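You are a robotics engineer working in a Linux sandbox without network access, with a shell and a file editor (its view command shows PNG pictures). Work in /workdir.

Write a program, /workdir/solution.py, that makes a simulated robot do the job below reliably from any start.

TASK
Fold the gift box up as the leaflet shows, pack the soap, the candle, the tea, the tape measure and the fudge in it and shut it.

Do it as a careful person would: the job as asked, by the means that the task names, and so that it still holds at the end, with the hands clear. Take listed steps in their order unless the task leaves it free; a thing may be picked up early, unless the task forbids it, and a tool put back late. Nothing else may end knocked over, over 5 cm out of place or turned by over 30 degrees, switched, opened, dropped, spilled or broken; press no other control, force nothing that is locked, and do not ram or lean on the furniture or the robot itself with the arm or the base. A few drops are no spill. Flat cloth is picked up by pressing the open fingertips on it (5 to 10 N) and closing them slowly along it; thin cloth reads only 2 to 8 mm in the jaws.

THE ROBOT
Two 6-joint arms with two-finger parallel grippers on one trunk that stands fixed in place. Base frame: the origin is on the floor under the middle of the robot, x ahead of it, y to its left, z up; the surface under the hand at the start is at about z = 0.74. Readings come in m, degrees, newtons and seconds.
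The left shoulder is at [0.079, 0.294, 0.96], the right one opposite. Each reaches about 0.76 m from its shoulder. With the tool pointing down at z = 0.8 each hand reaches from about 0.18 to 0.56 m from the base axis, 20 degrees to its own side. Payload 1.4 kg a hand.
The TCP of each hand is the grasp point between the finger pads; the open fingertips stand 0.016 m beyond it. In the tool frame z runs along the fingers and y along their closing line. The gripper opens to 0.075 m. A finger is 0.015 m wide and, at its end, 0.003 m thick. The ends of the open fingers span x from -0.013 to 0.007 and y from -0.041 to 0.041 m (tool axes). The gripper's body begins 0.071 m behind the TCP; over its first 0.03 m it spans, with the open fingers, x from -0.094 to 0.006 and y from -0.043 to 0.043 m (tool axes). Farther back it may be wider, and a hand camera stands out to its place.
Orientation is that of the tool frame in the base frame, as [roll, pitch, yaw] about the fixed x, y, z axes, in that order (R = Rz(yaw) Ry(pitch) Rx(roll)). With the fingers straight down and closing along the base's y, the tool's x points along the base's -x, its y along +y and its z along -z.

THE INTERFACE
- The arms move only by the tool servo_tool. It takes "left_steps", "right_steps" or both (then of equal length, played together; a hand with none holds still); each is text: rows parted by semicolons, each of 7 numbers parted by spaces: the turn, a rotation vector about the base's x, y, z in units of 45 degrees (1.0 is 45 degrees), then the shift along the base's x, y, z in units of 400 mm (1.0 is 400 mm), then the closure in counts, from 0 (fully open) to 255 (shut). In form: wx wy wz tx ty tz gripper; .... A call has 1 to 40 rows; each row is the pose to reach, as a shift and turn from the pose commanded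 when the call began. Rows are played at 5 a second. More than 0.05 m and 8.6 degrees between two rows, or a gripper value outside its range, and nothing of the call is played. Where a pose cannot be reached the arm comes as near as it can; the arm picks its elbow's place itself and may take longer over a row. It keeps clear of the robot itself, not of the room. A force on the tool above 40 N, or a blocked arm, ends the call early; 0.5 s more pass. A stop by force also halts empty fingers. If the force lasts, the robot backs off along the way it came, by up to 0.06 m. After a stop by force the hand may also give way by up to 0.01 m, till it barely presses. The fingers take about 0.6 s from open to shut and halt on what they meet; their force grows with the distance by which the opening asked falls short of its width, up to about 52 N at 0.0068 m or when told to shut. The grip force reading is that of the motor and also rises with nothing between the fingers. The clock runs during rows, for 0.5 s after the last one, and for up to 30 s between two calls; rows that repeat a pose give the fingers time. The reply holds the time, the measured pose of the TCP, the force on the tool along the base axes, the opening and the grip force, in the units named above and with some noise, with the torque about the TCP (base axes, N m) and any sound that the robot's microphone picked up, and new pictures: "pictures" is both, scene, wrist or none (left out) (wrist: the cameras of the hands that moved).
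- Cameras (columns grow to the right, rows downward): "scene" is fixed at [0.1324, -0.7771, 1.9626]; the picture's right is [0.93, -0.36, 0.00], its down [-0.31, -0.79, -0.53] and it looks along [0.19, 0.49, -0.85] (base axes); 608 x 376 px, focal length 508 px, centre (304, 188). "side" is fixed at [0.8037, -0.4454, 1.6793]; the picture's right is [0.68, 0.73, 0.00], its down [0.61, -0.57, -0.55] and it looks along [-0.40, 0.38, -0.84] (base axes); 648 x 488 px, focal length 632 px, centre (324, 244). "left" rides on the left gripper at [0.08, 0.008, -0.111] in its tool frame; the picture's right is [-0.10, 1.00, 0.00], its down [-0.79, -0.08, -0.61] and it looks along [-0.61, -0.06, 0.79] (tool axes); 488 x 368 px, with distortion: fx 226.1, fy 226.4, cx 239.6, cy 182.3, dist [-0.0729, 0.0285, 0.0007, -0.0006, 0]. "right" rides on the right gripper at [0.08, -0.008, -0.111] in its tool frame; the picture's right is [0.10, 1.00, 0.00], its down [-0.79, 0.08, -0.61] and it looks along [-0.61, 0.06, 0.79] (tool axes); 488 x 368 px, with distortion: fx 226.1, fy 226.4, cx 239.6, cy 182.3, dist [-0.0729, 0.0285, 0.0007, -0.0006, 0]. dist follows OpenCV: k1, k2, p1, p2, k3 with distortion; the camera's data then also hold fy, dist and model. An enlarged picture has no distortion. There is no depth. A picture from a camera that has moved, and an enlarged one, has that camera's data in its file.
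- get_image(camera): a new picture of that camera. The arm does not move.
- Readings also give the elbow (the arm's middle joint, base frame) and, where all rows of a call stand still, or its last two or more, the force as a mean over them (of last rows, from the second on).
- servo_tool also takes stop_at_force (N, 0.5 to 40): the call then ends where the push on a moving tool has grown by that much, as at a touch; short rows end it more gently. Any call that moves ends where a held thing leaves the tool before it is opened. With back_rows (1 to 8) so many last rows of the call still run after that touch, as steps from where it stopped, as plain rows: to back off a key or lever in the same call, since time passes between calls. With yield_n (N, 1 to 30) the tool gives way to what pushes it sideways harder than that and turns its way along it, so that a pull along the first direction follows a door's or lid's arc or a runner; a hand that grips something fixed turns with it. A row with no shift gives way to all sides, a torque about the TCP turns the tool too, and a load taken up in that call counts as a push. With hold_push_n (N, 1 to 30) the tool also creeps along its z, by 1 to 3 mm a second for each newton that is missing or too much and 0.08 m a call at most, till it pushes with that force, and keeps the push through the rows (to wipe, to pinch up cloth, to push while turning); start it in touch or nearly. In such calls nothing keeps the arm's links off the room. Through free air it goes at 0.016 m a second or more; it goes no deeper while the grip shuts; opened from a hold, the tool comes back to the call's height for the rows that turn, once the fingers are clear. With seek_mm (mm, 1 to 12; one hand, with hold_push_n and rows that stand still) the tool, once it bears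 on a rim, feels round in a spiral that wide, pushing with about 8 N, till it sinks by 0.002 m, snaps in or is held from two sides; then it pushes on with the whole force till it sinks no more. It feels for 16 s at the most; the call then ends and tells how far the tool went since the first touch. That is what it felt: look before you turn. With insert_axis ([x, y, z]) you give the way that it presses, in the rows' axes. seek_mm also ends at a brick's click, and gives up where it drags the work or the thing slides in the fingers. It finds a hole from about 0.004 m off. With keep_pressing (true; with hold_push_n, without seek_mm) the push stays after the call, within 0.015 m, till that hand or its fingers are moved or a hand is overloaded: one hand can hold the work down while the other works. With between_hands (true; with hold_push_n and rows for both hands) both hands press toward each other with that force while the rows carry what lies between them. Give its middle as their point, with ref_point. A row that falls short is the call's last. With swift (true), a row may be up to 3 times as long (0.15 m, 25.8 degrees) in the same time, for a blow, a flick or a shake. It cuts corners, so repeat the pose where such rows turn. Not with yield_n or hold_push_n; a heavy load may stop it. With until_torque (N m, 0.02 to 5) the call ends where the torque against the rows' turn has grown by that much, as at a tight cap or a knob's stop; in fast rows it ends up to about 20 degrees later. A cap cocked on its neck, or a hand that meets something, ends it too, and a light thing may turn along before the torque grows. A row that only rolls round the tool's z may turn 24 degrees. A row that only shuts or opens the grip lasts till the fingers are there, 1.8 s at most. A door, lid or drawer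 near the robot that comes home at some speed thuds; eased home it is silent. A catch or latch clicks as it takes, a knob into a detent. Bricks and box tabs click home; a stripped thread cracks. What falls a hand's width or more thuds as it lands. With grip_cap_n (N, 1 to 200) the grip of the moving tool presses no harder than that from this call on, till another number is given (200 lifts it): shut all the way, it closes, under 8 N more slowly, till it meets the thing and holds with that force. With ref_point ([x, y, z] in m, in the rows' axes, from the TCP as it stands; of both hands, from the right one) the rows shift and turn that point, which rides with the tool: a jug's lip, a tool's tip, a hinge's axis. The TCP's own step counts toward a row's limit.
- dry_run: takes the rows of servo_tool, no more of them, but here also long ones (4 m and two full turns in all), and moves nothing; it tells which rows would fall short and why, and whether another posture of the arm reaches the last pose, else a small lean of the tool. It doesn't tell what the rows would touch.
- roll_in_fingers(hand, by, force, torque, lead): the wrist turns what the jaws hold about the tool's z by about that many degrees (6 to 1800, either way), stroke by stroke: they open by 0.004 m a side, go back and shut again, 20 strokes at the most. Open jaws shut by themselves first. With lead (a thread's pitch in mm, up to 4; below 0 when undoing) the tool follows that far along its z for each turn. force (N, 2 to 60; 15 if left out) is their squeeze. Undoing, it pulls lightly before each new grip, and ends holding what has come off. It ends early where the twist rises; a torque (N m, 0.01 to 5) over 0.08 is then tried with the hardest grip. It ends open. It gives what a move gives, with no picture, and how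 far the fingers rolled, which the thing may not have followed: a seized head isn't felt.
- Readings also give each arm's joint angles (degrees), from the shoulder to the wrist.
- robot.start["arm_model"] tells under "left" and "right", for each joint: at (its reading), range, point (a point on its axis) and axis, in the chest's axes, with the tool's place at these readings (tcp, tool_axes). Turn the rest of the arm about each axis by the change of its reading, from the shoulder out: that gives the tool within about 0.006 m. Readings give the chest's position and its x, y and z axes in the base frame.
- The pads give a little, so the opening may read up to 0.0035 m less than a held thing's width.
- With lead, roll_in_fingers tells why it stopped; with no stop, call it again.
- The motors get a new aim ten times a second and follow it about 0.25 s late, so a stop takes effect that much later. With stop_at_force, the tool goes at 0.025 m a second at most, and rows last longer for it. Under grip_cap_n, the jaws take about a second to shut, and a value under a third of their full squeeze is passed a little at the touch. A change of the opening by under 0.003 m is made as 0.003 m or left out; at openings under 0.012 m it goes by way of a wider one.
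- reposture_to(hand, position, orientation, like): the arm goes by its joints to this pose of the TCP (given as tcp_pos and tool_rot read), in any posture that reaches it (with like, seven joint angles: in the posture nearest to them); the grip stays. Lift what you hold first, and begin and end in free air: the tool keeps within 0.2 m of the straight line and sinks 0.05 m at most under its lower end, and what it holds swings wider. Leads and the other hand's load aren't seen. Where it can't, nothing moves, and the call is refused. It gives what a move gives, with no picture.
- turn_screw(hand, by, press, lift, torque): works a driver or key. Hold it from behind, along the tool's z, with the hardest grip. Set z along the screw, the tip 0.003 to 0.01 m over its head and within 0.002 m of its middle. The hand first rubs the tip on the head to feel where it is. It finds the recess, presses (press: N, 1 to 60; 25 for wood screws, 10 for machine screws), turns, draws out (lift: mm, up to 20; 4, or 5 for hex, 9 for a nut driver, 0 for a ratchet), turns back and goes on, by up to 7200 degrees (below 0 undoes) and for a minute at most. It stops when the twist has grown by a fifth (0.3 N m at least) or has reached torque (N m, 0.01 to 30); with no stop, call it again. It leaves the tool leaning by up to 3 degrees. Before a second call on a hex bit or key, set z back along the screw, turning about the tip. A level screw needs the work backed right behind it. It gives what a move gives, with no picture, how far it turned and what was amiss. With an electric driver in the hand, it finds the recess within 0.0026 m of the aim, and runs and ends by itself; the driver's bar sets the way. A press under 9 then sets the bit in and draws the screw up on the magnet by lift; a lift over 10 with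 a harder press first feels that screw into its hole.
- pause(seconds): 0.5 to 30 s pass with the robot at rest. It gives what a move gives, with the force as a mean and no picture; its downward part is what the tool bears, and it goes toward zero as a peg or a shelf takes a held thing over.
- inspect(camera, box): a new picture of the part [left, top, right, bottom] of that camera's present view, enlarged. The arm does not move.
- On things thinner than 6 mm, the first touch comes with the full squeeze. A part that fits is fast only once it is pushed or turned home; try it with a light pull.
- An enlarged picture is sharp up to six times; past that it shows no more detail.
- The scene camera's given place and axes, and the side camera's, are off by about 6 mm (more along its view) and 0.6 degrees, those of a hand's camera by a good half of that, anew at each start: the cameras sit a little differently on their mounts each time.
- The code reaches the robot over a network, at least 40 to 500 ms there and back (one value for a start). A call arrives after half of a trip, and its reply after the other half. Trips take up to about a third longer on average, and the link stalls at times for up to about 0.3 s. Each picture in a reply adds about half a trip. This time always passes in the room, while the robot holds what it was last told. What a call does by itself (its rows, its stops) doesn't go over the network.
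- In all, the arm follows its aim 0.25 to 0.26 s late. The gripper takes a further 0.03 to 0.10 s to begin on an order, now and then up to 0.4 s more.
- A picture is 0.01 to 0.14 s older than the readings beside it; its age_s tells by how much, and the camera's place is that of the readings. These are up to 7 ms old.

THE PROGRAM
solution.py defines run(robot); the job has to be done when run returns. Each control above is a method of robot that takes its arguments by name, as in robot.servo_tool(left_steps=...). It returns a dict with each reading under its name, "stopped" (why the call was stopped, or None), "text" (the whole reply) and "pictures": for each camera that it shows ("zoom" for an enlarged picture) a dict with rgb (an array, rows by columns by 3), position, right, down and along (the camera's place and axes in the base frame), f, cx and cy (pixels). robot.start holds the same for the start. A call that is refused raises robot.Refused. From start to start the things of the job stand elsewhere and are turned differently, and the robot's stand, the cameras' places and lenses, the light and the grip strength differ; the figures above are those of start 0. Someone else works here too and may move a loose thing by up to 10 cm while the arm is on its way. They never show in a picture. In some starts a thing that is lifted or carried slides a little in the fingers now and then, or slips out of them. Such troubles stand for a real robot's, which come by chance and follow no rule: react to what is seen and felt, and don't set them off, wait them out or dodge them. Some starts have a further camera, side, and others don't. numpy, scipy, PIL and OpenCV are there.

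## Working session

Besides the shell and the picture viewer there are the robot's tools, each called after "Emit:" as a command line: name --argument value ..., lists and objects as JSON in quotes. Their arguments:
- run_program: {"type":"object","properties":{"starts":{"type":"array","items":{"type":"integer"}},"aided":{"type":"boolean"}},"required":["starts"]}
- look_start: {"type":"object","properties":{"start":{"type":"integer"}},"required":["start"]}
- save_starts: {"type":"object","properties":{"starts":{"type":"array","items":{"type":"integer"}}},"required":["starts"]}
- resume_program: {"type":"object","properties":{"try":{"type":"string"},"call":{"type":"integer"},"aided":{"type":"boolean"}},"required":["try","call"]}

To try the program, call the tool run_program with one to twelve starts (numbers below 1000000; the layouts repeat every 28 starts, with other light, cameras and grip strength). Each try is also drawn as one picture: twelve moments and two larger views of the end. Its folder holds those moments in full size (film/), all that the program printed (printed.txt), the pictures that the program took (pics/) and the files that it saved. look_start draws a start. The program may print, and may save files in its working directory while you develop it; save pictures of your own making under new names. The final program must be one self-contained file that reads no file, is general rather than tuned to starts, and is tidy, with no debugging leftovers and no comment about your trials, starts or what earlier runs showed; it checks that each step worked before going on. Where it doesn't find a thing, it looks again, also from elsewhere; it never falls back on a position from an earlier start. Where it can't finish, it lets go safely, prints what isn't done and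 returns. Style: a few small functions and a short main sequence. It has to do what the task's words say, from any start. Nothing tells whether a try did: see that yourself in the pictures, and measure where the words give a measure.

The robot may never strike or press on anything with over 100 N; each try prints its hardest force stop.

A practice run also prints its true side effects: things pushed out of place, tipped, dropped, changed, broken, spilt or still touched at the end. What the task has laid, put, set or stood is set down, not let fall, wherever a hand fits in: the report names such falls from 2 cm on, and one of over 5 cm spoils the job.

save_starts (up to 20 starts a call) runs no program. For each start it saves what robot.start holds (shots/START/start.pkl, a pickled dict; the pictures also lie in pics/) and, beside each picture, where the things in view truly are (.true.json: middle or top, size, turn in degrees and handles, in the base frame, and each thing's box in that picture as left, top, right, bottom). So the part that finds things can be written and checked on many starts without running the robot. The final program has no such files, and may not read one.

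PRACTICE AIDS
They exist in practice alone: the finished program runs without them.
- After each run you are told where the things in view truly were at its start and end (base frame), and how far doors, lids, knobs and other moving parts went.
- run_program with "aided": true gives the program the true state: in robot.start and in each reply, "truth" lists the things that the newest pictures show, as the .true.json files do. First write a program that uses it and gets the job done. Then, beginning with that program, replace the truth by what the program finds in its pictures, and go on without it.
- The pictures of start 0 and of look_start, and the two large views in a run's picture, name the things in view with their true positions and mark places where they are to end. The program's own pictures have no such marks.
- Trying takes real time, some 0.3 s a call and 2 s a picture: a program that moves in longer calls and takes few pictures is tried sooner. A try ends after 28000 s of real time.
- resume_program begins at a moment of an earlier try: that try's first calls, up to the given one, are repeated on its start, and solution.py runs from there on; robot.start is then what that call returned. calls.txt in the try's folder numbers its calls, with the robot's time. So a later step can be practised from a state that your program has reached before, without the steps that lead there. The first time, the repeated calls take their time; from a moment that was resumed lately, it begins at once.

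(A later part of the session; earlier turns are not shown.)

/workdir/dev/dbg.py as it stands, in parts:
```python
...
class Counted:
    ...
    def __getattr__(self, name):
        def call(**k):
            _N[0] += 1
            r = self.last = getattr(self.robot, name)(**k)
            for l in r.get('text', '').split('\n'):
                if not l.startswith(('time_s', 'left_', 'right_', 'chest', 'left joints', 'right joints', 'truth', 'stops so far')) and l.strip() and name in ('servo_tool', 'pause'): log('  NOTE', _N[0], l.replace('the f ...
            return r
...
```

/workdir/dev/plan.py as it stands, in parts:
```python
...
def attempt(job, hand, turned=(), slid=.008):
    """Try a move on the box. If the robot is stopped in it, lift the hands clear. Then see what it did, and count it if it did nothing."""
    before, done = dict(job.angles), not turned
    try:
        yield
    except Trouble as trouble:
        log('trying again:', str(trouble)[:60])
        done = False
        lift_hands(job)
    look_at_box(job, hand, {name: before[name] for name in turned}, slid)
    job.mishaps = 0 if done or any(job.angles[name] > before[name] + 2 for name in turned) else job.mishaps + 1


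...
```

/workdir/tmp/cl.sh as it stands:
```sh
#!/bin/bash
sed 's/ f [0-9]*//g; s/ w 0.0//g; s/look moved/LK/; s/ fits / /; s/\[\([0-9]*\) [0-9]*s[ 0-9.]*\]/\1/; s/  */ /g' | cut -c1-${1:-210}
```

View /workdir/tmp/a.png

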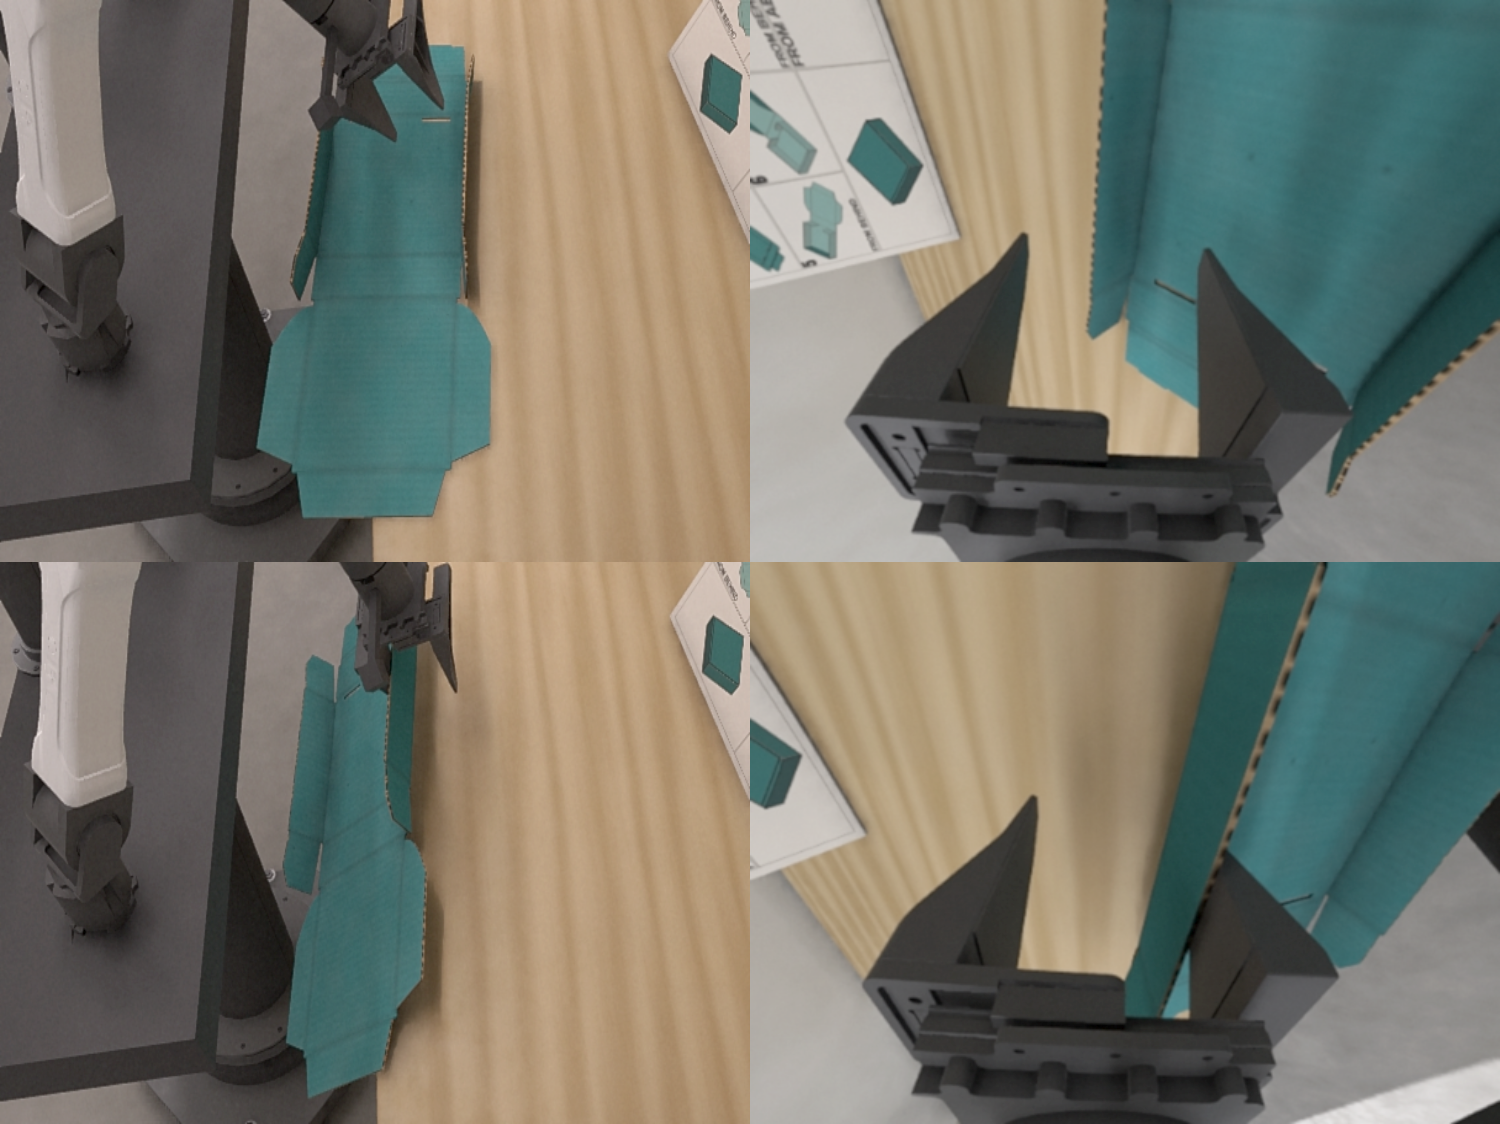

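```bash
cd /workdir; for s in 58 67 70 71 72 73 74 75 76 77 78; do echo "== $s $(grep -m1 '^time' runs/092_start$s/out.txt)"; grep -B1 'NOTE.*stopped' runs/092_start$s/out.txt | grep -v '^--' | tmp/cl.sh 135 | sed 's/; the commanded pose is now the measured one//; s/NOTE//; s/stopped in//' | paste - - | cut -c1-230 | head -12; done
```

```text
== 58 time 81.8 edge 0.344 -628,748 box 545,110 154
222 closed RS=68.3 | r 71,44,8 d -6,-1,5 F 2,2,23 w 60.2	  223  row 26 (right hand): the held thing left the tool [0.1, -1.1, 0.3] [-0
411 closed WT=0.8 | l 1,-160,4 d 1,6,1 F -0,1,27 w 65.9	  412  row 16 (left hand): the held thing left the tool [-0.1, 0.1, 6.1] [0.2
== 67 time 89.2 edge 0.266 -804,576 box 437,-130 -161
212 pressed LS inside 12 to 38 lean 29 | l -112,-44,10 d 0,1,8 F -1,-2,27 w 74.7	  213  row 6 (left hand): LIMIT at 40 N [-0.8, 1.6, 5.1] [0.5, 0.6, -1.0]
230 pressed LS inside 12 to 41 lean 30 | l -111,-45,7 d 1,0,4 F 2,-3,30 w 74.7	  231  row 3 (left hand): LIMIT at 40 N [0.7, 0.1, 4.9] [-0.8, -0.1, 0.0]
239 pressed LS inside 12 to 40 lean 30 | l -111,-43,8 d 1,2,6 F 4,-3,30 w 75.0	  240  row 3 (left hand): LIMIT at 40 N [0.6, -0.1, 4.6] [-0.6, -0.4, 0.2]
248 pressed LS inside 12 to 41 lean 30 | l -108,-46,8 d 4,-1,6 F -0,-3,30 w 75.0	  249  row 4 (left hand): LIMIT at 40 N [-0.2, -0.7, 3.7] [0.5, -0.8, -0.2]
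257 pressed LS inside 12 to 41 lean 30 | l -108,-48,9 d 4,-3,7 F 1,-3,30 w 75.0	  258  row 4 (left hand): LIMIT at 40 N [-0.4, -0.7, 5.2] [-0.1, 0.8, 0.1]
266 pressed LS inside 12 to 41 lean 30 | l -109,-46,8 d 3,-1,6 F 1,-4,29 w 74.5	  267  row 5 (left hand): LIMIT at 40 N [0.8, 0.5, 5.5] [-0.6, 0.0, 0.6]
278 pressed LS inside 12 to 41 lean 30 | l -109,-44,8 d 3,1,6 F 4,-1,29 w 74.7	  279  row 4 (left hand): LIMIT at 40 N [0.9, 0.4, 5.0] [0.0, 0.5, 0.0]
287 pressed LS inside 12 to 41 lean 30 | l -109,-48,8 d 3,-3,6 F 0,-3,30 w 75.0	  288  row 3 (left hand): LIMIT at 40 N [-1.2, -0.5, 4.6] [0.5, 0.3, 0.2]
296 pressed LS inside 12 to 41 lean 30 | l -110,-45,9 d 2,-0,7 F -1,-3,28 w 75.0	  297  row 5 (left hand): LIMIT at 40 N [-0.1, 0.2, 6.0] [-0.1, -0.7, 0.0]
305 pressed LS inside 12 to 41 lean 30 | l -110,-45,9 d 2,-0,6 F 0,-3,28 w 75.0	  306  row 3 (left hand): LIMIT at 40 N [0.2, 0.6, 4.8] [-0.3, 0.1, -0.5]
317 pressed LS inside 12 to 41 lean 30 | l -112,-44,5 d 0,1,2 F 2,-3,30 w 75.0	  318  row 4 (left hand): LIMIT at 40 N [-0.3, 0.8, 5.2] [0.2, -0.3, -0.8]
437 closed RS=90.9 | l 60,-42,8 d -5,3,5 F 2,-2,23 w 62.0	  438  row 26 (left hand): the held thing left the tool [1.5, -0.6, 4.1] [-0.
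== 70 time 74.6 edge 0.302 -800,576 box 530,-122 150
304 closed LS=72.2 | r -72,46,6 d 3,1,3 F -0,1,19 w 60.7	  305  row 25 (right hand): the held thing left the tool [0.2, -0.1, -1.0] [1
== 71 time 85.7 edge 0.294 -740,640 box 459,-51 170
206 closed | r -103,-2,7 d -2,-2,4 F -2,-0,19 w 65.3	  207  row 12 (right hand): LIMIT at 40 N [0.0, 0.7, 0.9] [-1.7, 0.0, 0.9]
237 pressed LS inside 28 to 126 lean 38 LS=35.2 | r -95,0,6 d 1,0,3 F 1,-1,27 w 75.0	  238  row 6 (right hand): LIMIT at 40 N [0.7, -0.8, -0.1] [0.3, 0.5, 5.4]
279 closed LS=91.0 | r -61,-0,7 d -0,-0,4 F -2,-1,20 w 59.2	  280  row 9 (right hand): LIMIT at 40 N [-0.8, -0.2, 0.4] [-0.4, -0.9, 2.9]
== 72 time 88.2 edge 0.156 -632,740 box 326,120 -155
117 pressed LS inside 12 to 38 lean 29 | l -112,1,4 d 0,1,1 F 1,0,26 w 74.6	  118  row 4 (left hand): LIMIT at 40 N [-0.2, -1.7, 6.6] [0.2, 0.7, 0.4]
130 closed | l -107,0,4 d 5,0,2 F 0,1,27 w 58.0	  131  row 13 (left hand): LIMIT at 40 N [-0.6, -0.8, 2.7] [0.6, 0.8, 0.1]
866 key 0 BW=70.4 LBE=119.6 LF=104.8 LID=58.3 LLW=87.9 LS=90.3 RBE=126.3 RLW=82.6 | r 2,97,37 d 2,-1,-1 F 3,1,0	  867  row 6 (left hand): the arm was blocked (hand on something outside) [-1
923 key 0 BW=73.2 LBE=122.5 LF=76.7 LID=57.3 LLW=85.1 LS=89.3 RBE=125.4 | r 1,95,38 d 1,-3,0 F 2,2,0	  924  row 6 (left hand): the arm was blocked (hand on something outside) [-0
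== 73 time 76.5 edge 0.296 -688,692 box 456,54 -169
== 74 time 88.2 edge 0.340 -736,640 box 520,22 -166
179 closed RS=69.3 | l 70,41,8 d -4,-4,5 F 2,1,20 w 61.2	  180  row 24 (left hand): the held thing left the tool [-1.5, 0.7, 3.7] [0.4
312 closed LS=71.9 | l -71,42,5 d 2,-3,2 F -2,-2,21 w 60.0	  313  row 23 (left hand): the held thing left the tool [0.8, -1.7, 2.2] [-0.
582 pressed RLW inside 15 to 46 lean 30 BW=-0.1 | r 103,246,4 d -1,4,2 F 1,1,27 w 75.2	  583  row 4 (right hand): LIMIT at 40 N [0.5, -0.5, -0.5] [0.7, 1.2, 5.7]
== 75 time 88.5 edge 0.298 -732,636 box 458,-91 -2
317 closed RS=72.1 | r 69,-47,6 d -6,-2,3 F 1,-0,21 w 61.5	  318  row 25 (right hand): the held thing left the tool [0.0, -0.7, 0.0] [1.
912 key 6 LF=89.8 | l 3,98,37 d 3,0,-1 F -3,2,1 | r -9,-41,65 d -9,9,3 F -5,-2,11 w 74.5	  913  row 5 (right hand): LIMIT at 40 N [-0.4, -0.2, -0.4] [-1.5, -1.5, 4.7]
== 76 time 89.5 edge 0.254 -676,700 box 458,49 -169
118 pressed RS inside 12 to 39 lean 29 | l 110,-46,3 d -2,-1,0 F 1,-1,26 w 74.9	  119  row 5 (left hand): LIMIT at 40 N [-0.9, -0.8, 6.2] [0.7, -0.6, 0.2]
219 pressed RS inside 57 to 161 lean 30 | l 65,-1,1 d -2,-1,-2 F 1,-1,28 w 74.9	  220  row 4 (left hand): LIMIT at 40 N [-0.9, -0.1, 6.0] [0.6, -0.1, 0.6]
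417 rolling IW=101.3 RFE=89.8 WT=79.1 | l 2,-92,13 d 2,-4,-8 F -3,-1,-0 w 9.1 | r 1,17,10 d 1,-8,7 F 2,3,24	  418  row 4 (left hand): LIMIT at 40 N [0.9, 0.7, 3.9] [-0.3, -2.4, 5.4]
684 picked fudge | r 122,573,6 d 3,1,-3 F -1,0,4 w 35.9	  686  row 9 (right hand): the held thing left the tool [0.6, 0.1, -0.4] [-0.
== 77 time 87.8 edge 0.200 -632,740 box 433,70 -161
467 rolling FW=81.3 IW=89.5 LFE=88.6 RFE=88.6 WT=33.5 | l -1,-77,34 d -1,4,-8 F -0,2,6 w 45.0 | r -1,23,9 d -1,-2,6 F 1,1,22	  468  row 5 (left hand): the held thing left the tool [-0.4, -0.8, 0.5] [-1.
614 rolling FW=85.8 IW=107.4 RS=89.3 WT=34.8 | l 0,-80,19 d 0,1,-9 F -0,2,1 w 34.9 | r 1,24,9 d 1,-1,6 F 2,3,26	  615  row 5 (left hand): the held thing left the tool [-0.3, -0.7, -0.4] [-0
732 rolling FW=88.2 IW=92.4 RS=86.8 WT=58.8 | l 6,-77,5 d 6,0,-2 F 1,-6,18 w 31.4 | r 0,23,8 d 0,-2,5 F 2,2,24	  733  row 5 (right hand): LIMIT at 40 N [-2.0, 1.7, -0.1] [0.4, -0.1, 1.5]
865 rolling FW=90.1 LFE=91.5 RFE=91.1 | l 0,-67,43 d 0,7,6 F 2,-4,2 w 64.0 | r 5,26,7 d 5,1,4 F 2,3,26	  866  row 5 (left hand): the held thing left the tool [-0.3, -0.7, 0.3] [0.2
967 rolling IW=110.0 WT=70.0 | l 7,-91,8 d 7,-3,-13 F -2,-2,-4 w 9.1 | r 3,23,8 d 3,-2,5 F 2,3,27	  968  row 4 (left hand): LIMIT at 40 N [0.2, 1.3, 4.0] [-1.2, -3.2, 5.3]
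== 78 time 89.8 edge 0.238 -676,696 box 423,35 154
177 closed RS=72.1 | r 70,44,5 d -4,-1,2 F 1,0,23 w 60.6	  178  row 24 (right hand): the held thing left the tool [-0.3, 0.7, -0.2] [-
262 closed LS=76.6 | r -68,42,6 d 3,-3,3 F -1,-1,20 w 61.8	  263  row 25 (right hand): the held thing left the tool [0.5, 0.0, 0.2] [1.9
361 pressed LS inside 47 to 148 lean 38 LS=66.4 | r -75,3,4 d 2,3,1 F -1,-0,28 w 74.9	  362  row 6 (right hand): LIMIT at 40 N [0.0, -0.4, 0.1] [-0.1, -0.3, 5.8]
371 closed LS=72.6 | r -73,-1,7 d 0,-1,4 F -0,-1,19 w 60.2	  372  row 24 (right hand): the held thing left the tool [-0.7, -0.2, -0.5] [
386 pressed LS inside 53 to 162 lean 30 LS=57.6 | r -71,-1,5 d 0,-1,2 F 1,1,27 w 74.7	  387  row 6 (right hand): LIMIT at 40 N [0.4, -0.2, 0.3] [-0.4, -0.5, 5.3]
```

```bash
cd /workdir; awk '/^\[35[0-9]|^\[36[0-9]|^\[37[0-9]|^\[38[0-9]|^\[39[0-9]|^\[40[0-9]|^\[41[0-9]/' runs/092_start78/out.txt | tmp/cl.sh 150; echo; grep -h -B2 'BOXWRONG\|UNSURE\|)!' runs/092_start{58,67,73,74,75,76,78}/out.txt | grep 'look moved' | grep 'BOXW\|UNSURE\|)!' | tmp/cl.sh 120
```

```text
350 pressed LS inside 45 to 142 lean 38 LBE=-3.7 LFE=-3.5 LS=47.3 | r -78,45,4 d 1,-0,1 F 0,1,28 w 74.6
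351 closed LS=50.2 | r -74,44,5 d 1,-1,2 F -1,-2,20 w 62.7
352 top LS=129.2 | r -56,42,16 d -3,-3,3 F -3,-0,25 w 24.2
356 LK 13,0,2 359/2 err -1,-1,-0.5 LS=67.4(+0.5)
361 pressed LS inside 47 to 148 lean 38 LS=66.4 | r -75,3,4 d 2,3,1 F -1,-0,28 w 74.9
365 LK 1,-0,0 388/4 err -0,-1,-0.3 LS=67.4(+0.1)
370 pressed LS inside 47 to 148 lean 38 | r -77,-1,6 d -0,-1,3 F -1,0,26 w 74.9
371 closed LS=72.6 | r -73,-1,7 d 0,-1,4 F -0,-1,19 w 60.2
378 LK 26,5,4 278/4 err 0,-1,-0.3
386 pressed LS inside 53 to 162 lean 30 LS=57.6 | r -71,-1,5 d 0,-1,2 F 1,1,27 w 74.7
390 LK 11,0,3 387/4 err -1,-2,-0.7 LS=64.5(+0.7)
395 pressed LS inside 45 to 142 lean 30 | r -76,46,5 d 3,1,2 F 0,-0,25 w 74.9
396 closed LS=71.0 | r -70,46,5 d 5,1,2 F -1,-1,19 w 61.3
397 top LBE=-16.8 LFE=-16.8 LS=142.1 | r -58,45,14 d -3,0,2 F -3,0,25 w 27.8
404 LK 4,1,0 258/8 err -0,-0,-0.6
409 pressed LS inside 57 to 164 lean 30 LBE=-5.1 LFE=-5.1 LS=79.5 | r -66,-0,5 d 1,-0,2 F -0,1,28 w 73.8
410 closed LS=85.4 | r -61,0,6 d 3,0,3 F 0,-1,19 w 60.2
411 top LBE=-25.5 LFE=-25.3 LS=147.5 | r -54,2,17 d -14,2,7 F -3,-1,20 w 21.6
418 LK 6,0,1 248/3 err 1,-1,-0.1

323 LK -0,-1,-0 358/22 err -1,1,0.1 LS=85.0(+0.3) LBE=-10.5(+8.2)! LFE=-10.4(+0.2)
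345 LK 0,-1,0 280/7 err -1,-1,0.1 RFE=89.3(-1.2) LLW=0.3(-4.3) RS=88.0(-11.0)!
380 LK -1,-1,0 378/3 err -1,1,0.5 RBE=90.8(-1.2) LFE=88.8(-6.5)! RFE=89.2(-3.9)
500 LK -4,0,0 248/18 err 0,-1,-0.2 LLW=0.2(+12.3)! RBE=90.3(+6.4)!
511 LK -1,0,-0 248/4 err -1,-1,-0.2 LLW=0.4(+7.0)! RBE=90.3(+6.6)!
525 LK -2,-0,0 249/4 err -1,0,-0.0 LLW=11.8(+5.3) LF=66.7(-4.4) RBE=90.2(+6.7)!
539 LK -1,0,0 271/6 err -1,-1,0.1 LLW=27.8(+1.7) LF=66.7(-5.7) RBE=90.2(+6.6)! RLW=0.3(-3.1)
550 LK 12,-6,-3 253/5 err -2,-0,0.1 LLW=34.1(+1.2) LF=66.6(-6.7)! RBE=90.1(+7.3)! RLW=0.3(-3.5)
564 LK 0,-0,-0 247/6 err -1,0,-0.0 LLW=59.2(-0.4) LF=66.6(-7.0)! RBE=90.1(+7.0)! RLW=0.3(-3.5)
578 LK 1,-1,-0 251/3 err -2,-1,-0.2 LLW=87.5(-0.2) LF=66.5(-7.0)! RBE=90.1(+6.8)!
193 LK -1,0,0 409/7 err -1,3,-0.6 RFE=-10.4(+3.4) RS=84.5(-1.5) RBE=-10.7(+11.7)!
207 LK -0,0,-0 434/6 err -2,2,-0.7 RS=89.0(-1.9) RFE=-24.6(+3.7) RBE=-24.6(+25.3)!
357 LK 1,0,0 426/11 err -1,2,-0.8 LS=30.9(-9.3)! RS=84.4(-3.9) LBE=0.3(+5.2)
377 LK -0,-1,-0 424/13 err -1,1,-0.2 LS=42.0(+10.8)! RS=84.4(-4.0)
447 LK -1,1,-0 388/9 err 0,-0,0.0 RFE=-36.5(+6.0)!
531 LK 1,2,-0 376/7 err -0,2,-0.1 RFE=90.7(+6.5)! IW=5.2(-0.6) RBE=92.3(-4.4)
569 LK 2,2,-0 353/11 err -0,2,-0.2 LF=16.9(-0.6) RBE=92.0(-6.5)!
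583 LK -0,-0,-0 340/13 err -1,2,-0.2 LF=38.6(-0.6) RBE=91.9(-7.1)!
594 LK 0,-1,0 361/12 err -0,1,-0.1 LF=73.7(-2.1) RBE=91.9(-7.3)!
608 LK -1,-1,1 350/11 err 1,1,-0.2 RLW=18.9(-2.3) RBE=91.9(-8.4)!
622 LK -0,-0,0 365/10 err 0,1,-0.0 RLW=33.8(-2.6) RBE=91.9(-8.1)!
636 LK -1,-0,0 354/9 err -0,1,0.1 RLW=65.9(-2.1) RBE=91.9(-7.3)!
693 LK 4,0,1 306/31 err 5,-0,0.7 LLW=67.1(-5.6) RLW=90.5(+4.6) LBE=89.9(-7.3)!
707 LK 1,-0,0 323/19 err 5,0,0.8 LLW=92.4(-2.1) LBE=89.8(-9.3)! LS=88.7(-3.4)
722 LK -8,0,-1 494/39 err -3,0,-0.6 IW=89.5(+3.1)! FW=89.5(-3.3) LBE=89.8(-3.8)
737 LK 0,-0,-0 478/43 err -2,0,-0.6 IW=89.5(+3.4)!
744 LK 2,-1,-0 397/21 err -0,-1,-0.3 LBE=89.8(-3.1) IW=89.5(+3.4)!
759 LK 1,0,0 382/16 err 0,-1,-0.3 LBE=89.8(-4.7) IW=89.5(+3.5)!
775 LK -3,0,-0 481/19 err -3,-1,-0.4 IW=89.5(+3.0)!
791 LK 3,1,0 386/24 err 0,-0,-0.3 LFE=89.6(+33.3)! IW=89.5(+3.1)! LBE=89.8(-4.3)
806 LK -0,-1,0 401/31 err 0,-1,-0.3 LFE=89.6(+56.8)! IW=89.5(+3.1)!
812 LK -4,5,-1 441/18 err -1,1,-0.4 IW=89.5(+3.3)!
826 LK 1,-2,-1 340/50 err -1,0,0.1 IW=89.5(+3.4)! LFE=89.6(+60.8)! LID=-0.9(+0.9)
277 LK 3,0,1 351/2 err 1,-0,0.8 LS=85.2(-1.1) LFE=-9.9(+9.8)! LBE=-10.0(+4.6)
288 LK 2,0,0 337/5 err 3,-0,1.2 LS=87.5(-1.9) LFE=-12.8(+12.7)! LBE=-13.0(+5.0)
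600 LK -2,1,0 299/5 err 1,-0,0.3 RLW=17.2(+0.5) LLW=94.3(-4.6) RBE=89.5(-3.1) LBE=90.7(-6.1)!
732 LK 1,-1,0 441/8 err -1,-0,0.8 IW=89.5(+3.1)! FW=89.5(-3.1)
738 LK -3,2,-1 365/10 err -1,-1,0.7 IW=89.5(+3.2)!
752 LK 1,2,-1 403/13 err -1,2,0.4 IW=89.5(+3.3)! LID=-0.8(+0.8)
200 LK 0,0,0 311/0 err -1,-0,-0.4 LS=83.0(-0.5) LFE=-7.9(+1.5) LBE=-8.0(+8.2)!
214 LK 1,-0,0 327/1 err -1,0,-0.1 LS=86.5(-0.2) LFE=-10.5(+0.9) LBE=-10.7(+11.0)!
349 LK -12,3,-0 366/15 err -2,0,-0.6 RS=83.5(-1.7) RBE=-6.2(+10.4)! RFE=-6.0(+1.0)
390 LK -9,1,1 334/6 err -0,0,0.3 LFE=90.2(-6.6)! RFE=87.4(-5.6)
425 LK 1,-1,0 416/7 err 1,-0,-0.4 LBE=91.5(-1.2) LS=87.0(-0.6) RBE=91.3(+5.7) LFE=90.1(-7.2)!
550 LK -0,-3,0 359/3 err 2,-1,0.1 LLW=39.9(-2.2) LBE=91.1(+7.0)!
561 LK -0,-0,0 397/12 err 1,-1,-0.1 LLW=76.6(-3.9) LBE=91.1(+7.2)!
575 LK 0,0,-0 413/5 err 1,-0,-0.1 LLW=92.9(-3.3) LBE=91.1(+7.6)!
589 LK 2,-2,0 441/4 err 0,-1,-0.1 RLW=10.2(+4.1) LLW=92.8(-3.0) LBE=91.0(+7.3)!
599 LK -7,-2,1 428/6 err 1,-0,-0.2 RLW=29.1(+6.2)! LLW=92.7(-3.6) LBE=91.0(+7.2)!
610 LK -4,-1,0 439/6 err 1,-1,-0.1 RLW=67.5(+0.3) LLW=92.7(-3.0) LBE=91.0(+6.6)!
621 LK -0,-0,-0 412/6 err 2,-1,-0.0 RLW=90.9(+0.8) LBE=90.9(+6.7)!
645 LK -2,-1,-0 371/5 err -1,0,-0.3 IW=89.5(-0.9) LBE=90.9(+7.8)!
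661 LK 2,-0,-0 411/13 err 1,0,-0.3 LBE=90.9(+7.4)! IW=89.5(-0.9)
677 LK -0,-0,0 357/7 err -0,1,-0.2 IW=89.5(-0.9) LBE=90.9(+9.0)!
693 LK 2,-0,-0 432/6 err 1,0,-0.3 IW=89.5(-1.0) LBE=90.9(+6.2)!
708 LK -1,-0,0 398/10 err 1,0,-0.2 LBE=90.9(+6.8)! IW=89.5(-1.0)
715 LK -14,4,3 319/3 err 1,3,0.2 IW=89.6(-1.0) LBE=90.9(+6.8)!
811 LK -12,5,0 244/2 err 1,1,-0.3 IW=89.5(-0.9) LBE=90.6(+8.9)!
223 LK 1,1,0 342/14 err 1,0,-0.1 RS=83.2(+1.0) RFE=-7.5(+3.2) RBE=-7.7(+8.4)!
234 LK -4,1,-0 397/8 err -1,2,-0.3 RS=86.3(-2.0) RFE=-11.5(+3.3) RBE=-11.6(+12.9)!
508 LK -1,3,0 223/19 err -3,-2,-0.5 RLW=33.7(-3.5) RBE=90.6(-10.7)! LBE=90.8(-7.6)!
522 LK -2,-1,0 202/12 err -3,-2,-0.4 RLW=65.4(-2.3) LF=68.8(-3.6) RBE=90.5(-13.2)! LBE=90.8(-7.6)! LS=89.2(+3.4)
536 LK -1,-1,0 190/13 err -3,-2,-0.3 RLW=91.6(-1.2) LF=68.8(-3.7) RBE=90.5(-11.5)! LBE=90.7(-7.5)! LS=89.2(+3.6)
550 LK -4,1,0 248/23 err -2,-2,-0.5 LLW=0.3(+14.7)! LBE=90.7(-7.5)! RBE=90.5(-10.5)!
564 LK -1,0,-0 288/16 err -2,-2,-0.6 LLW=5.3(+4.5) RBE=90.5(-11.0)! LS=89.2(+3.5)
578 LK -1,1,0 256/16 err -3,-2,-0.6 LLW=5.7(+3.2) LF=68.6(-3.9) RBE=90.5(-11.1)! LS=89.2(+3.2)
592 LK -1,-0,0 240/20 err -3,-2,-0.7 LLW=14.5(+3.7) LF=68.6(-3.1) RBE=90.4(-10.4)! LS=89.2(+3.3)
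606 LK -0,0,-0 261/11 err -3,-2,-0.6 LLW=31.7(-0.9) RBE=90.4(-10.2)! LS=89.2(+3.3)
620 LK 1,-0,-0 287/8 err -2,-2,-0.6 LLW=56.4(-2.5) RBE=90.4(-10.8)! LS=89.2(+3.0)
634 LK 0,0,0 303/38 err -2,-2,-0.5 LLW=81.6(-0.6) RBE=90.4(-10.6)! LS=89.2(+3.4)
648 LK -0,-0,-0 299/8 err -3,-2,-0.9 LLW=94.6(-3.1) RBE=90.4(-10.5)!
663 LK 1,-1,0 411/15 err -2,-3,-0.5 RBE=90.4(-9.7)! FW=89.4(+3.8) LBE=90.6(-5.6)
679 LK -0,-0,-0 351/9 err -2,-4,-0.5 RBE=90.4(-8.9)! LBE=90.6(-6.3)! FW=89.4(+3.8)
691 LK 0,2,0 214/7 err -1,-2,-0.4 LBE=90.6(-6.3)! RBE=90.4(-8.5)!
706 LK 0,-2,-0 390/7 err -1,-4,-0.5 FW=89.4(+3.8) RBE=90.4(-8.7)! LBE=90.6(-7.1)!
722 LK 0,-1,-0 309/6 err -1,-5,-0.5 FW=89.4(+3.6) LBE=90.6(-7.3)! RBE=90.4(-8.4)!
737 LK 0,1,0 347/6 err -1,-4,-0.5 LBE=90.6(-5.9) FW=89.4(+4.4) RBE=90.4(-8.1)!
658 LK 3,-3,-1 384/7 err -1,-0,-0.5 LLW=35.5(+7.1)! LF=64.9(-3.8)
```

```bash
cd /workdir; sed -n '/BEFORE SWEEP 754/,/BEFORE SWEEP 787/p' runs/092_start72/out.txt | tmp/cl.sh 170; echo; sed -n '/CHECKPOINT pack/,$p' runs/092_start75/out.txt | tmp/cl.sh 150 | grep -v 'holds wall' | head -64
```

```text
BEFORE SWEEP 754
758 holds wall IW=98.3 | l 6,-84,23 d 6,4,-4 F 0,0,12 w 9.1
761 swept LID=21.2 | l 6,-86,23 d 6,2,-4 F 1,-0,11 w 8.8
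765 swept BW=90.5 LID=60.8 | r 1,22,94 d 1,-4,2 F -1,0,2
767 taken over FW=89.5 IW=96.7 LID=63.8 | r 2,25,89 d 2,-2,-4 F -1,0,0
769 key 0 LID=66.5 | r -2,100,38 d -2,2,-0 F 1,1,1
770 key 1 BW=89.5 LF=99.1 LID=68.9 | r -2,99,37 d -2,1,-1 F 3,11,2
771 key 2 BW=88.7 LID=69.7 | r -1,100,36 d -1,2,-2 F 3,12,3
772 key 3 BW=87.2 LID=81.1 | l 8,-38,75 d 8,-6,-9 F -1,-7,3 w 74.9 | r -2,100,37 d -2,2,-1 F 2,13,2
773 key 4 LBE=89.4 LID=88.5 RBE=89.5 | l 7,-40,58 d 7,-5,-10 F -2,-5,2 w 74.9 | r -2,100,36 d -2,2,-2 F 2,9,3
774 key 5 LID=90.3 | l 6,-42,56 d 6,0,-7 F -2,3,3 w 74.6 | r -2,98,37 d -2,0,-1 F 3,-0,0
775 key 6 LF=98.0 LID=91.7 | l 6,-38,65 d 6,12,3 F 4,-6,10 w 74.9 | r -3,99,37 d -3,1,-1 F 2,1,1
776 key 7 LF=96.4 LID=92.5 | l 6,-38,62 d 6,14,9 F 3,-7,15 w 74.9 | r -4,99,37 d -4,1,-1 F 2,1,1
777 key 8 LF=95.6 | l 4,-36,62 d 4,16,8 F 4,-9,20 w 74.9 | r -4,100,36 d -4,2,-2 F 1,1,0
778 up LF=103.4 | r -4,100,36 d -4,2,-2 F 1,1,0
 lid 24122,25823,24294,19045,23985,13669,14781
784 LK -4,-49,-2 310/6 err -0,-0,-0.2
{}
sweep (180, 0) True tuck (0, -15) BW 57 LID 49
BEFORE SWEEP 787

CHECKPOINT pack 708
spot [ 0.473 -0.011] 8 score 12.0 (here -1.3)
lead 11/11 by right -87,-50,30
712 led IW=98.2 LS=89.3 WT=80.9 | r -125,-4,22 d -9,6,-9 F 2,1,-2 w 2.0
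715 LK -14,4,3 319/3 err 1,3,0.2 IW=89.6(-1.0) LBE=90.9(+6.8)!
lift [180, -15] 45
723 lifted FW=90.5 IW=98.2 LFE=90.0 LID=12.0 RFE=90.0 WT=82.4 | r -6,-88,20 d -6,0,-7 F -1,-0,14 w 8.7
729 LK 1,1,1 286/8 err 2,-1,-0.1 IW=89.5(-1.0) LID=-1.3(+1.3)
lift [180, -15] 45
738 lifted FW=90.4 IW=96.4 LID=10.8 WT=84.2 | r -8,-85,20 d -8,3,-7 F -1,-0,12 w 8.7
744 LK 0,5,0 286/10 err 2,-1,-0.3 IW=89.6(-1.0) LID=-1.4(+1.4)
lift [180, -15] 45
753 lifted FW=90.5 IW=94.6 LID=10.1 WT=86.0 | r -9,-85,18 d -9,3,-9 F 0,-0,12 w 8.7
759 LK 1,5,1 287/11 err 3,-1,-0.2 IW=89.6(-1.1) LID=-1.4(+1.4)
lift [180, -15] 45
768 lifted FW=90.4 IW=94.1 LID=10.2 | r -6,-85,20 d -6,3,-7 F -1,-1,13 w 8.7
774 LK 1,5,2 284/5 err 2,-1,0.1 IW=89.6(-1.1) LID=-1.5(+1.5)
lift [180, -15] 45
783 lifted FW=90.4 IW=93.8 LID=8.9 WT=86.7 | r -9,-85,23 d -9,3,-4 F -0,-1,14 w 9.0
789 LK 1,4,1 313/7 err 3,-1,-0.1 IW=89.6(-1.0) LID=-1.4(+1.4)
lift [180, -15] 45
798 lifted FW=90.4 IW=93.4 LF=67.7 LID=9.1 | r -7,-86,24 d -7,2,-3 F -1,-0,12 w 9.0
804 LK 0,4,1 312/6 err 3,-1,-0.0 IW=89.5(-1.0) LID=-1.4(+1.4)
spot [0.455 0.014] 8 score 11.7 (here 9.5)
lead 11/11 by left -88,-50,30
808 led BW=9.6 FW=89.4 IW=92.8 | l -106,-34,25 d -9,3,-5 F 1,-3,-1 w 2.0
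811 LK -12,5,0 244/2 err 1,1,-0.3 IW=89.5(-0.9) LBE=90.6(+8.9)!
lift [180, -15] 45
820 lifted FW=90.3 IW=93.2 LF=66.5 LID=8.9 WT=87.4 | r -8,-86,19 d -8,2,-8 F 1,-1,12 w 8.7
826 LK 1,1,1 263/16 err 1,-2,-0.2 IW=89.5(-0.9) LID=-1.5(+1.5)
AGAIN the lid does not stay shut
832 LK -1,3,-0 290/16 err 0,1,-0.5
lift [180, -15] 45
840 lifted FW=90.4 IW=92.6 LF=65.6 LID=8.8 | r -7,-86,19 d -7,2,-8 F -1,-0,13 w 8.7
846 LK 2,4,1 279/16 err 2,-0,-0.2 IW=89.6(-1.0) LID=-1.4(+1.4)
lift [180, -15] 45
855 lifted FW=90.2 IW=91.7 LID=9.2 WT=88.9 | r -6,-84,20 d -6,4,-7 F -2,-1,12 w 8.7
861 LK 2,5,1 269/14 err 2,-0,-0.2 IW=89.6(-1.0) LID=-1.6(+1.6)
lift [180, -15] 45
870 lifted FW=90.5 IW=91.4 LID=9.0 | r -2,-83,26 d -2,5,-1 F -1,-1,12 w 9.0
876 LK 3,6,2 315/7 err 1,-1,-0.0 LID=-1.3(+1.3)
lift [180, -15] 54
885 lifted IW=91.6 LF=64.6 LID=11.0 WT=89.0 | r -3,-84,26 d -3,4,-1 F -4,-0,14 w 9.0
891 LK 2,5,1 296/8 err 1,-2,0.0 IW=89.5(-0.9) LFE=89.6(+3.1) LID=-1.6(+1.6)
sweep (0, 0) False tuck (180, 30) BW 10 LID -0
BEFORE SWEEP 891
898 swept LID=22.0 | r -7,-86,21 d -7,2,-6 F -1,0,12 w 9.0
902 swept BW=90.5 LID=61.2 | l -1,22,93 d -1,-5,0 F 1,-0,3
904 taken over IW=91.0 LID=65.1 WT=88.1 | l -1,25,86 d -1,-2,-6 F 0,-0,1
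906 key 0 LID=66.9 | l 1,97,37 d 1,-1,-1 F -2,1,1
907 key 1 BW=88.7 LF=89.0 LID=74.4 | l 0,99,36 d 0,1,-2 F -2,11,3
908 key 2 BW=87.5 LF=90.9 LID=75.7 | l -1,100,35 d -1,2,-3 F -2,13,2
909 key 3 LBE=89.4 LID=86.4 RBE=89.3 | l -0,100,35 d -0,2,-3 F -2,10,1 | r -14,-38,68 d -14,-7,-16 F 3,-8,1 w 75.1
910 key 4 LF=91.8 LID=88.5 | l -0,100,35 d -0,2,-3 F -2,11,1 | r -14,-39,61 d -14,-4,-8 F 1,-6,5 w 75.1
911 key 5 | l 2,98,37 d 2,0,-1 F -3,2,1 | r -10,-41,59 d -10,1,-4 F 0,2,6 w 74.5
912 key 6 LF=89.8 | l 3,98,37 d 3,0,-1 F -3,2,1 | r -9,-41,65 d -9,9,3 F -5,-2,11 w 74.5
 NOTE 913 stopped in row 5 (right hand): LIMIT at 40 N [-0.4, -0.2, -0.4] [-1.5, -1.5, 4.7]
trying again: stopped in row 5 (right hand): the force on the tool passed 
 lid 15784,19963,19408,15958,18381,6826,3245
920 LK 2,1,-1 189/11 err 1,0,-0.1
{}
CHECKPOINT shut 923
```

```bash
cd /workdir; for s in 58 67 73 74 76 78; do echo == $s; sed -n '/CHECKPOINT pack/,$p' runs/092_start$s/out.txt | grep 'key [1345678]\| up \|^sweep\|^lift\|NOTE\|lid \|moved' | tmp/cl.sh 150 | sed 's/| [lr] [-0-9]*,\(9[0-9]\|10[0-9]\),3[0-9] d [-0-9,]* F [-0-9,]*//; s/ w 7[0-9.]*//; s/[LR][BF]E=[0-9.]*//g; s/^[0-9]* //' | tail -24 | tr '\n' ';' | sed 's/  */ /g'; echo; done
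```

```text
== 58
lift [0, -15] 45;LK -2,5,-0 329/6 err -3,0,-0.0 IW=89.5(-2.1) LID=-1.0(+1.0);lift [0, -15] 45;LK -1,5,-0 341/6 err -2,-0,-0.1 IW=89.6(-2.2) LID=-0.9(+0.9);lift [0, -15] 45;LK -0,5,-0 329/5 err -2,-0,-0.2 IW=89.6(-2.2) LID=-1.0(+1.0);lift [0, -15] 45;LK -1,6,-0 323/5 err -2,-1,0.0 IW=89.6(-2.2) LID=-0.9(+0.9);sweep (180, 0) False tuck (0, -30) BW 10 LID -0;key 1 BW=89.6 LF=100.2 LID=68.4 ;key 3 BW=86.3 LID=81.4 RLW=92.7 | l 3,-36,78 d 3,-4,-6 F -2,-8,4 ;key 4 BW=87.0 LID=87.6 | l 3,-38,62 d 3,-3,-7 F -3,-7,2 ;key 5 LF=96.7 LID=89.9 | l 2,-41,56 d 2,1,-7 F -2,2,3 ;key 6 LF=95.5 LID=92.4 | l 3,-37,61 d 3,13,-1 F 3,-5,9 ;key 7 LF=89.3 LID=93.9 | l 3,-38,57 d 3,14,4 F 3,-5,14 ;key 8 IW=95.9 LF=85.6 LID=94.7 | l 2,-40,54 d 2,12,1 F 2,0,19 ;up ;lid 14225,18608,17994,14512,17338,4480,621;LK 2,1,1 177/3 err -1,-1,-0.3;
== 67
LK -4,5,-1 441/18 err -1,1,-0.4 IW=89.5(+3.3)!;lift [0, -30] 63;LK 1,-2,-1 340/50 err -1,0,0.1 IW=89.5(+3.4)! (+60.8)! LID=-0.9(+0.9);sweep (180, 15) False tuck (0, -30) BW 14 LID -0;key 1 BW=89.1 LF=96.9 LID=69.9 ;key 3 BW=86.4 LID=82.3 | l 3,-41,77 d 3,-9,-8 F -2,-7,2 ;key 4 LID=88.6 | l 3,-43,60 d 3,-8,-9 F -1,-7,1 ;key 5 BW=87.3 LF=94.9 LID=90.7 | l -1,-44,57 d -1,-2,-6 F -1,3,3 | r -3,97,40 d -3,-1,2 F 2,2,1;key 6 LF=85.3 LID=94.5 | l -0,-46,57 d -0,4,-6 F 2,-1,6 | r -4,97,40 d -4,-1,2 F 1,-0,1;key 7 | l -0,-47,57 d -0,5,3 F 3,-1,16 | r -4,97,40 d -4,-1,2 F 1,1,1;key 8 | l -1,-47,58 d -1,5,4 F 3,-1,20 | r -4,97,40 d -4,-1,2 F 1,1,-0;up | r -5,96,41 d -5,-2,3 F 2,1,1;lid 15087,3410,5575,10349,7137,11036,2045;LK 0,-4,1 176/14 err -2,-0,0.1;
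== 73
lift [0, -15] 45;LK -3,0,-0 481/16 err -1,-1,0.5 IW=89.5(-1.6) LID=-1.1(+1.1);lift [0, -15] 45;LK 1,3,-0 470/14 err 1,-1,0.5 IW=89.5(-1.6) LID=-1.4(+1.4);lift [0, -15] 45;LK -1,4,-0 477/14 err -0,-1,0.3 IW=89.5(-1.6) LID=-1.3(+1.3);lift [0, -15] 45;LK 0,4,-0 474/11 err 0,-1,0.4 IW=89.6(-1.8) LID=-1.2(+1.2);lift [0, -15] 45;LK 0,3,-0 473/15 err 0,-1,0.5 IW=89.6(-1.9) LID=-1.1(+1.1);sweep (180, 15) False tuck (0, -30) BW 10 LID -0;key 1 BW=88.5 LF=102.0 LID=68.2 ;key 3 BW=86.1 LID=79.9 RLW=90.6 | l 4,-36,81 d 4,-5,-3 F -2,-7,3 ;key 4 BW=86.8 LID=86.2 | l 4,-39,64 d 4,-4,-4 F -3,-6,1 ;key 5 BW=88.9 LF=98.9 | l 3,-43,59 d 3,-1,-4 F -2,3,2 ;key 6 LF=86.1 LID=93.8 | l 3,-45,56 d 3,5,-6 F 1,0,3 ;key 7 | l 3,-46,55 d 3,6,2 F 1,1,13 ;key 8 BW=87.9 | l 2,-44,55 d 2,8,2 F 3,-1,18 ;up ;lid 24187,11266,5031,4817,7534,5172,1136;LK 0,-2,1 189/12 err 1,-1,0.8;
== 74
LK -3,2,-1 365/10 err -1,-1,0.7 IW=89.5(+3.2)!;lift [0, -30] 63;LK 1,2,-1 403/13 err -1,2,0.4 IW=89.5(+3.3)! LID=-0.8(+0.8);sweep (180, 15) False tuck (0, -15) BW 15 LID -0;key 1 BW=88.2 LF=104.0 LID=66.5 ;key 3 BW=85.9 LID=78.4 RLW=90.5 | l 5,-38,82 d 5,-6,-3 F -3,-7,3 ;key 4 LID=84.5 | l 4,-41,65 d 4,-6,-3 F -1,-6,3 ;key 5 BW=89.8 | l 1,-44,58 d 1,-2,-6 F -2,3,2 ;key 6 BW=90.5 LF=89.3 LID=91.1 | l 1,-48,54 d 1,2,-8 F 1,1,2 ;key 7 | l 2,-49,53 d 2,3,-1 F -2,0,11 ;key 8 | l 1,-48,53 d 1,4,-1 F -1,0,17 ;up BW=87.5 LF=86.8 LID=92.9 ;lid 19097,7307,12465,16286,12908,15369,3779;LK 0,-1,0 163/6 err -1,1,0.3;
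== 76
lift [0, -30] 63;LK -0,1,-1 330/12 err -2,-2,-0.4 (-3.4) LID=-0.8(+0.8);sweep (180, 15) False tuck (0, -30) BW 14 LID 0;key 1 BW=89.3 LF=101.3 LID=67.2 ;key 3 BW=86.1 LID=79.9 RLW=90.5 | l 6,-39,80 d 6,-7,-4 F -2,-6,3 ;key 4 BW=86.8 LID=86.2 | l 5,-42,64 d 5,-6,-5 F -1,-6,2 ;key 5 LF=90.6 LID=88.5 | l 3,-45,59 d 3,-3,-4 F -1,2,2 ;key 6 BW=88.0 LF=85.7 LID=94.2 | l 4,-47,56 d 4,4,-6 F 2,0,3 ;key 7 | l 5,-48,55 d 5,4,1 F 2,0,11 ;key 8 | l 3,-47,56 d 3,5,2 F 2,-1,18 ;up ;lid 19710,8779,5363,5695,7608,8808,4509;LK 3,-4,1 146/5 err -1,-0,0.0;
== 78
LK 1,3,-1 356/4 err 0,2,-0.4 (+3.8) IW=89.5(+0.2);lift [0, -15] 54;LK -2,-0,0 362/6 err -2,-1,-0.3 IW=89.5(+0.2) LID=-0.9(-0.1);sweep (180, 15) False tuck (0, -15) BW 12 LID -1;key 1 LF=102.3 LID=65.8 ;key 3 LID=76.8 | l 2,-38,80 d 2,-6,-4 F -3,-6,2 ;key 4 BW=86.8 LID=86.0 | l 2,-40,63 d 2,-5,-6 F -2,-4,0 ;key 5 LF=90.1 LID=88.2 | l 2,-44,59 d 2,-2,-4 F -2,4,1 ;key 6 BW=89.5 LF=87.4 LID=92.7 | l 5,-50,54 d 5,0,-8 F 2,-0,3 ;key 7 | l 6,-51,52 d 6,1,-1 F 1,-1,11 ;key 8 | l 6,-49,52 d 6,3,-1 F 0,-0,15 ;up BW=88.7 LF=86.5 LID=93.5 ;lid 21539,22365,19973,14146,19800,7038,4790;LK 4,-4,1 193/7 err -1,1,-0.3;
```

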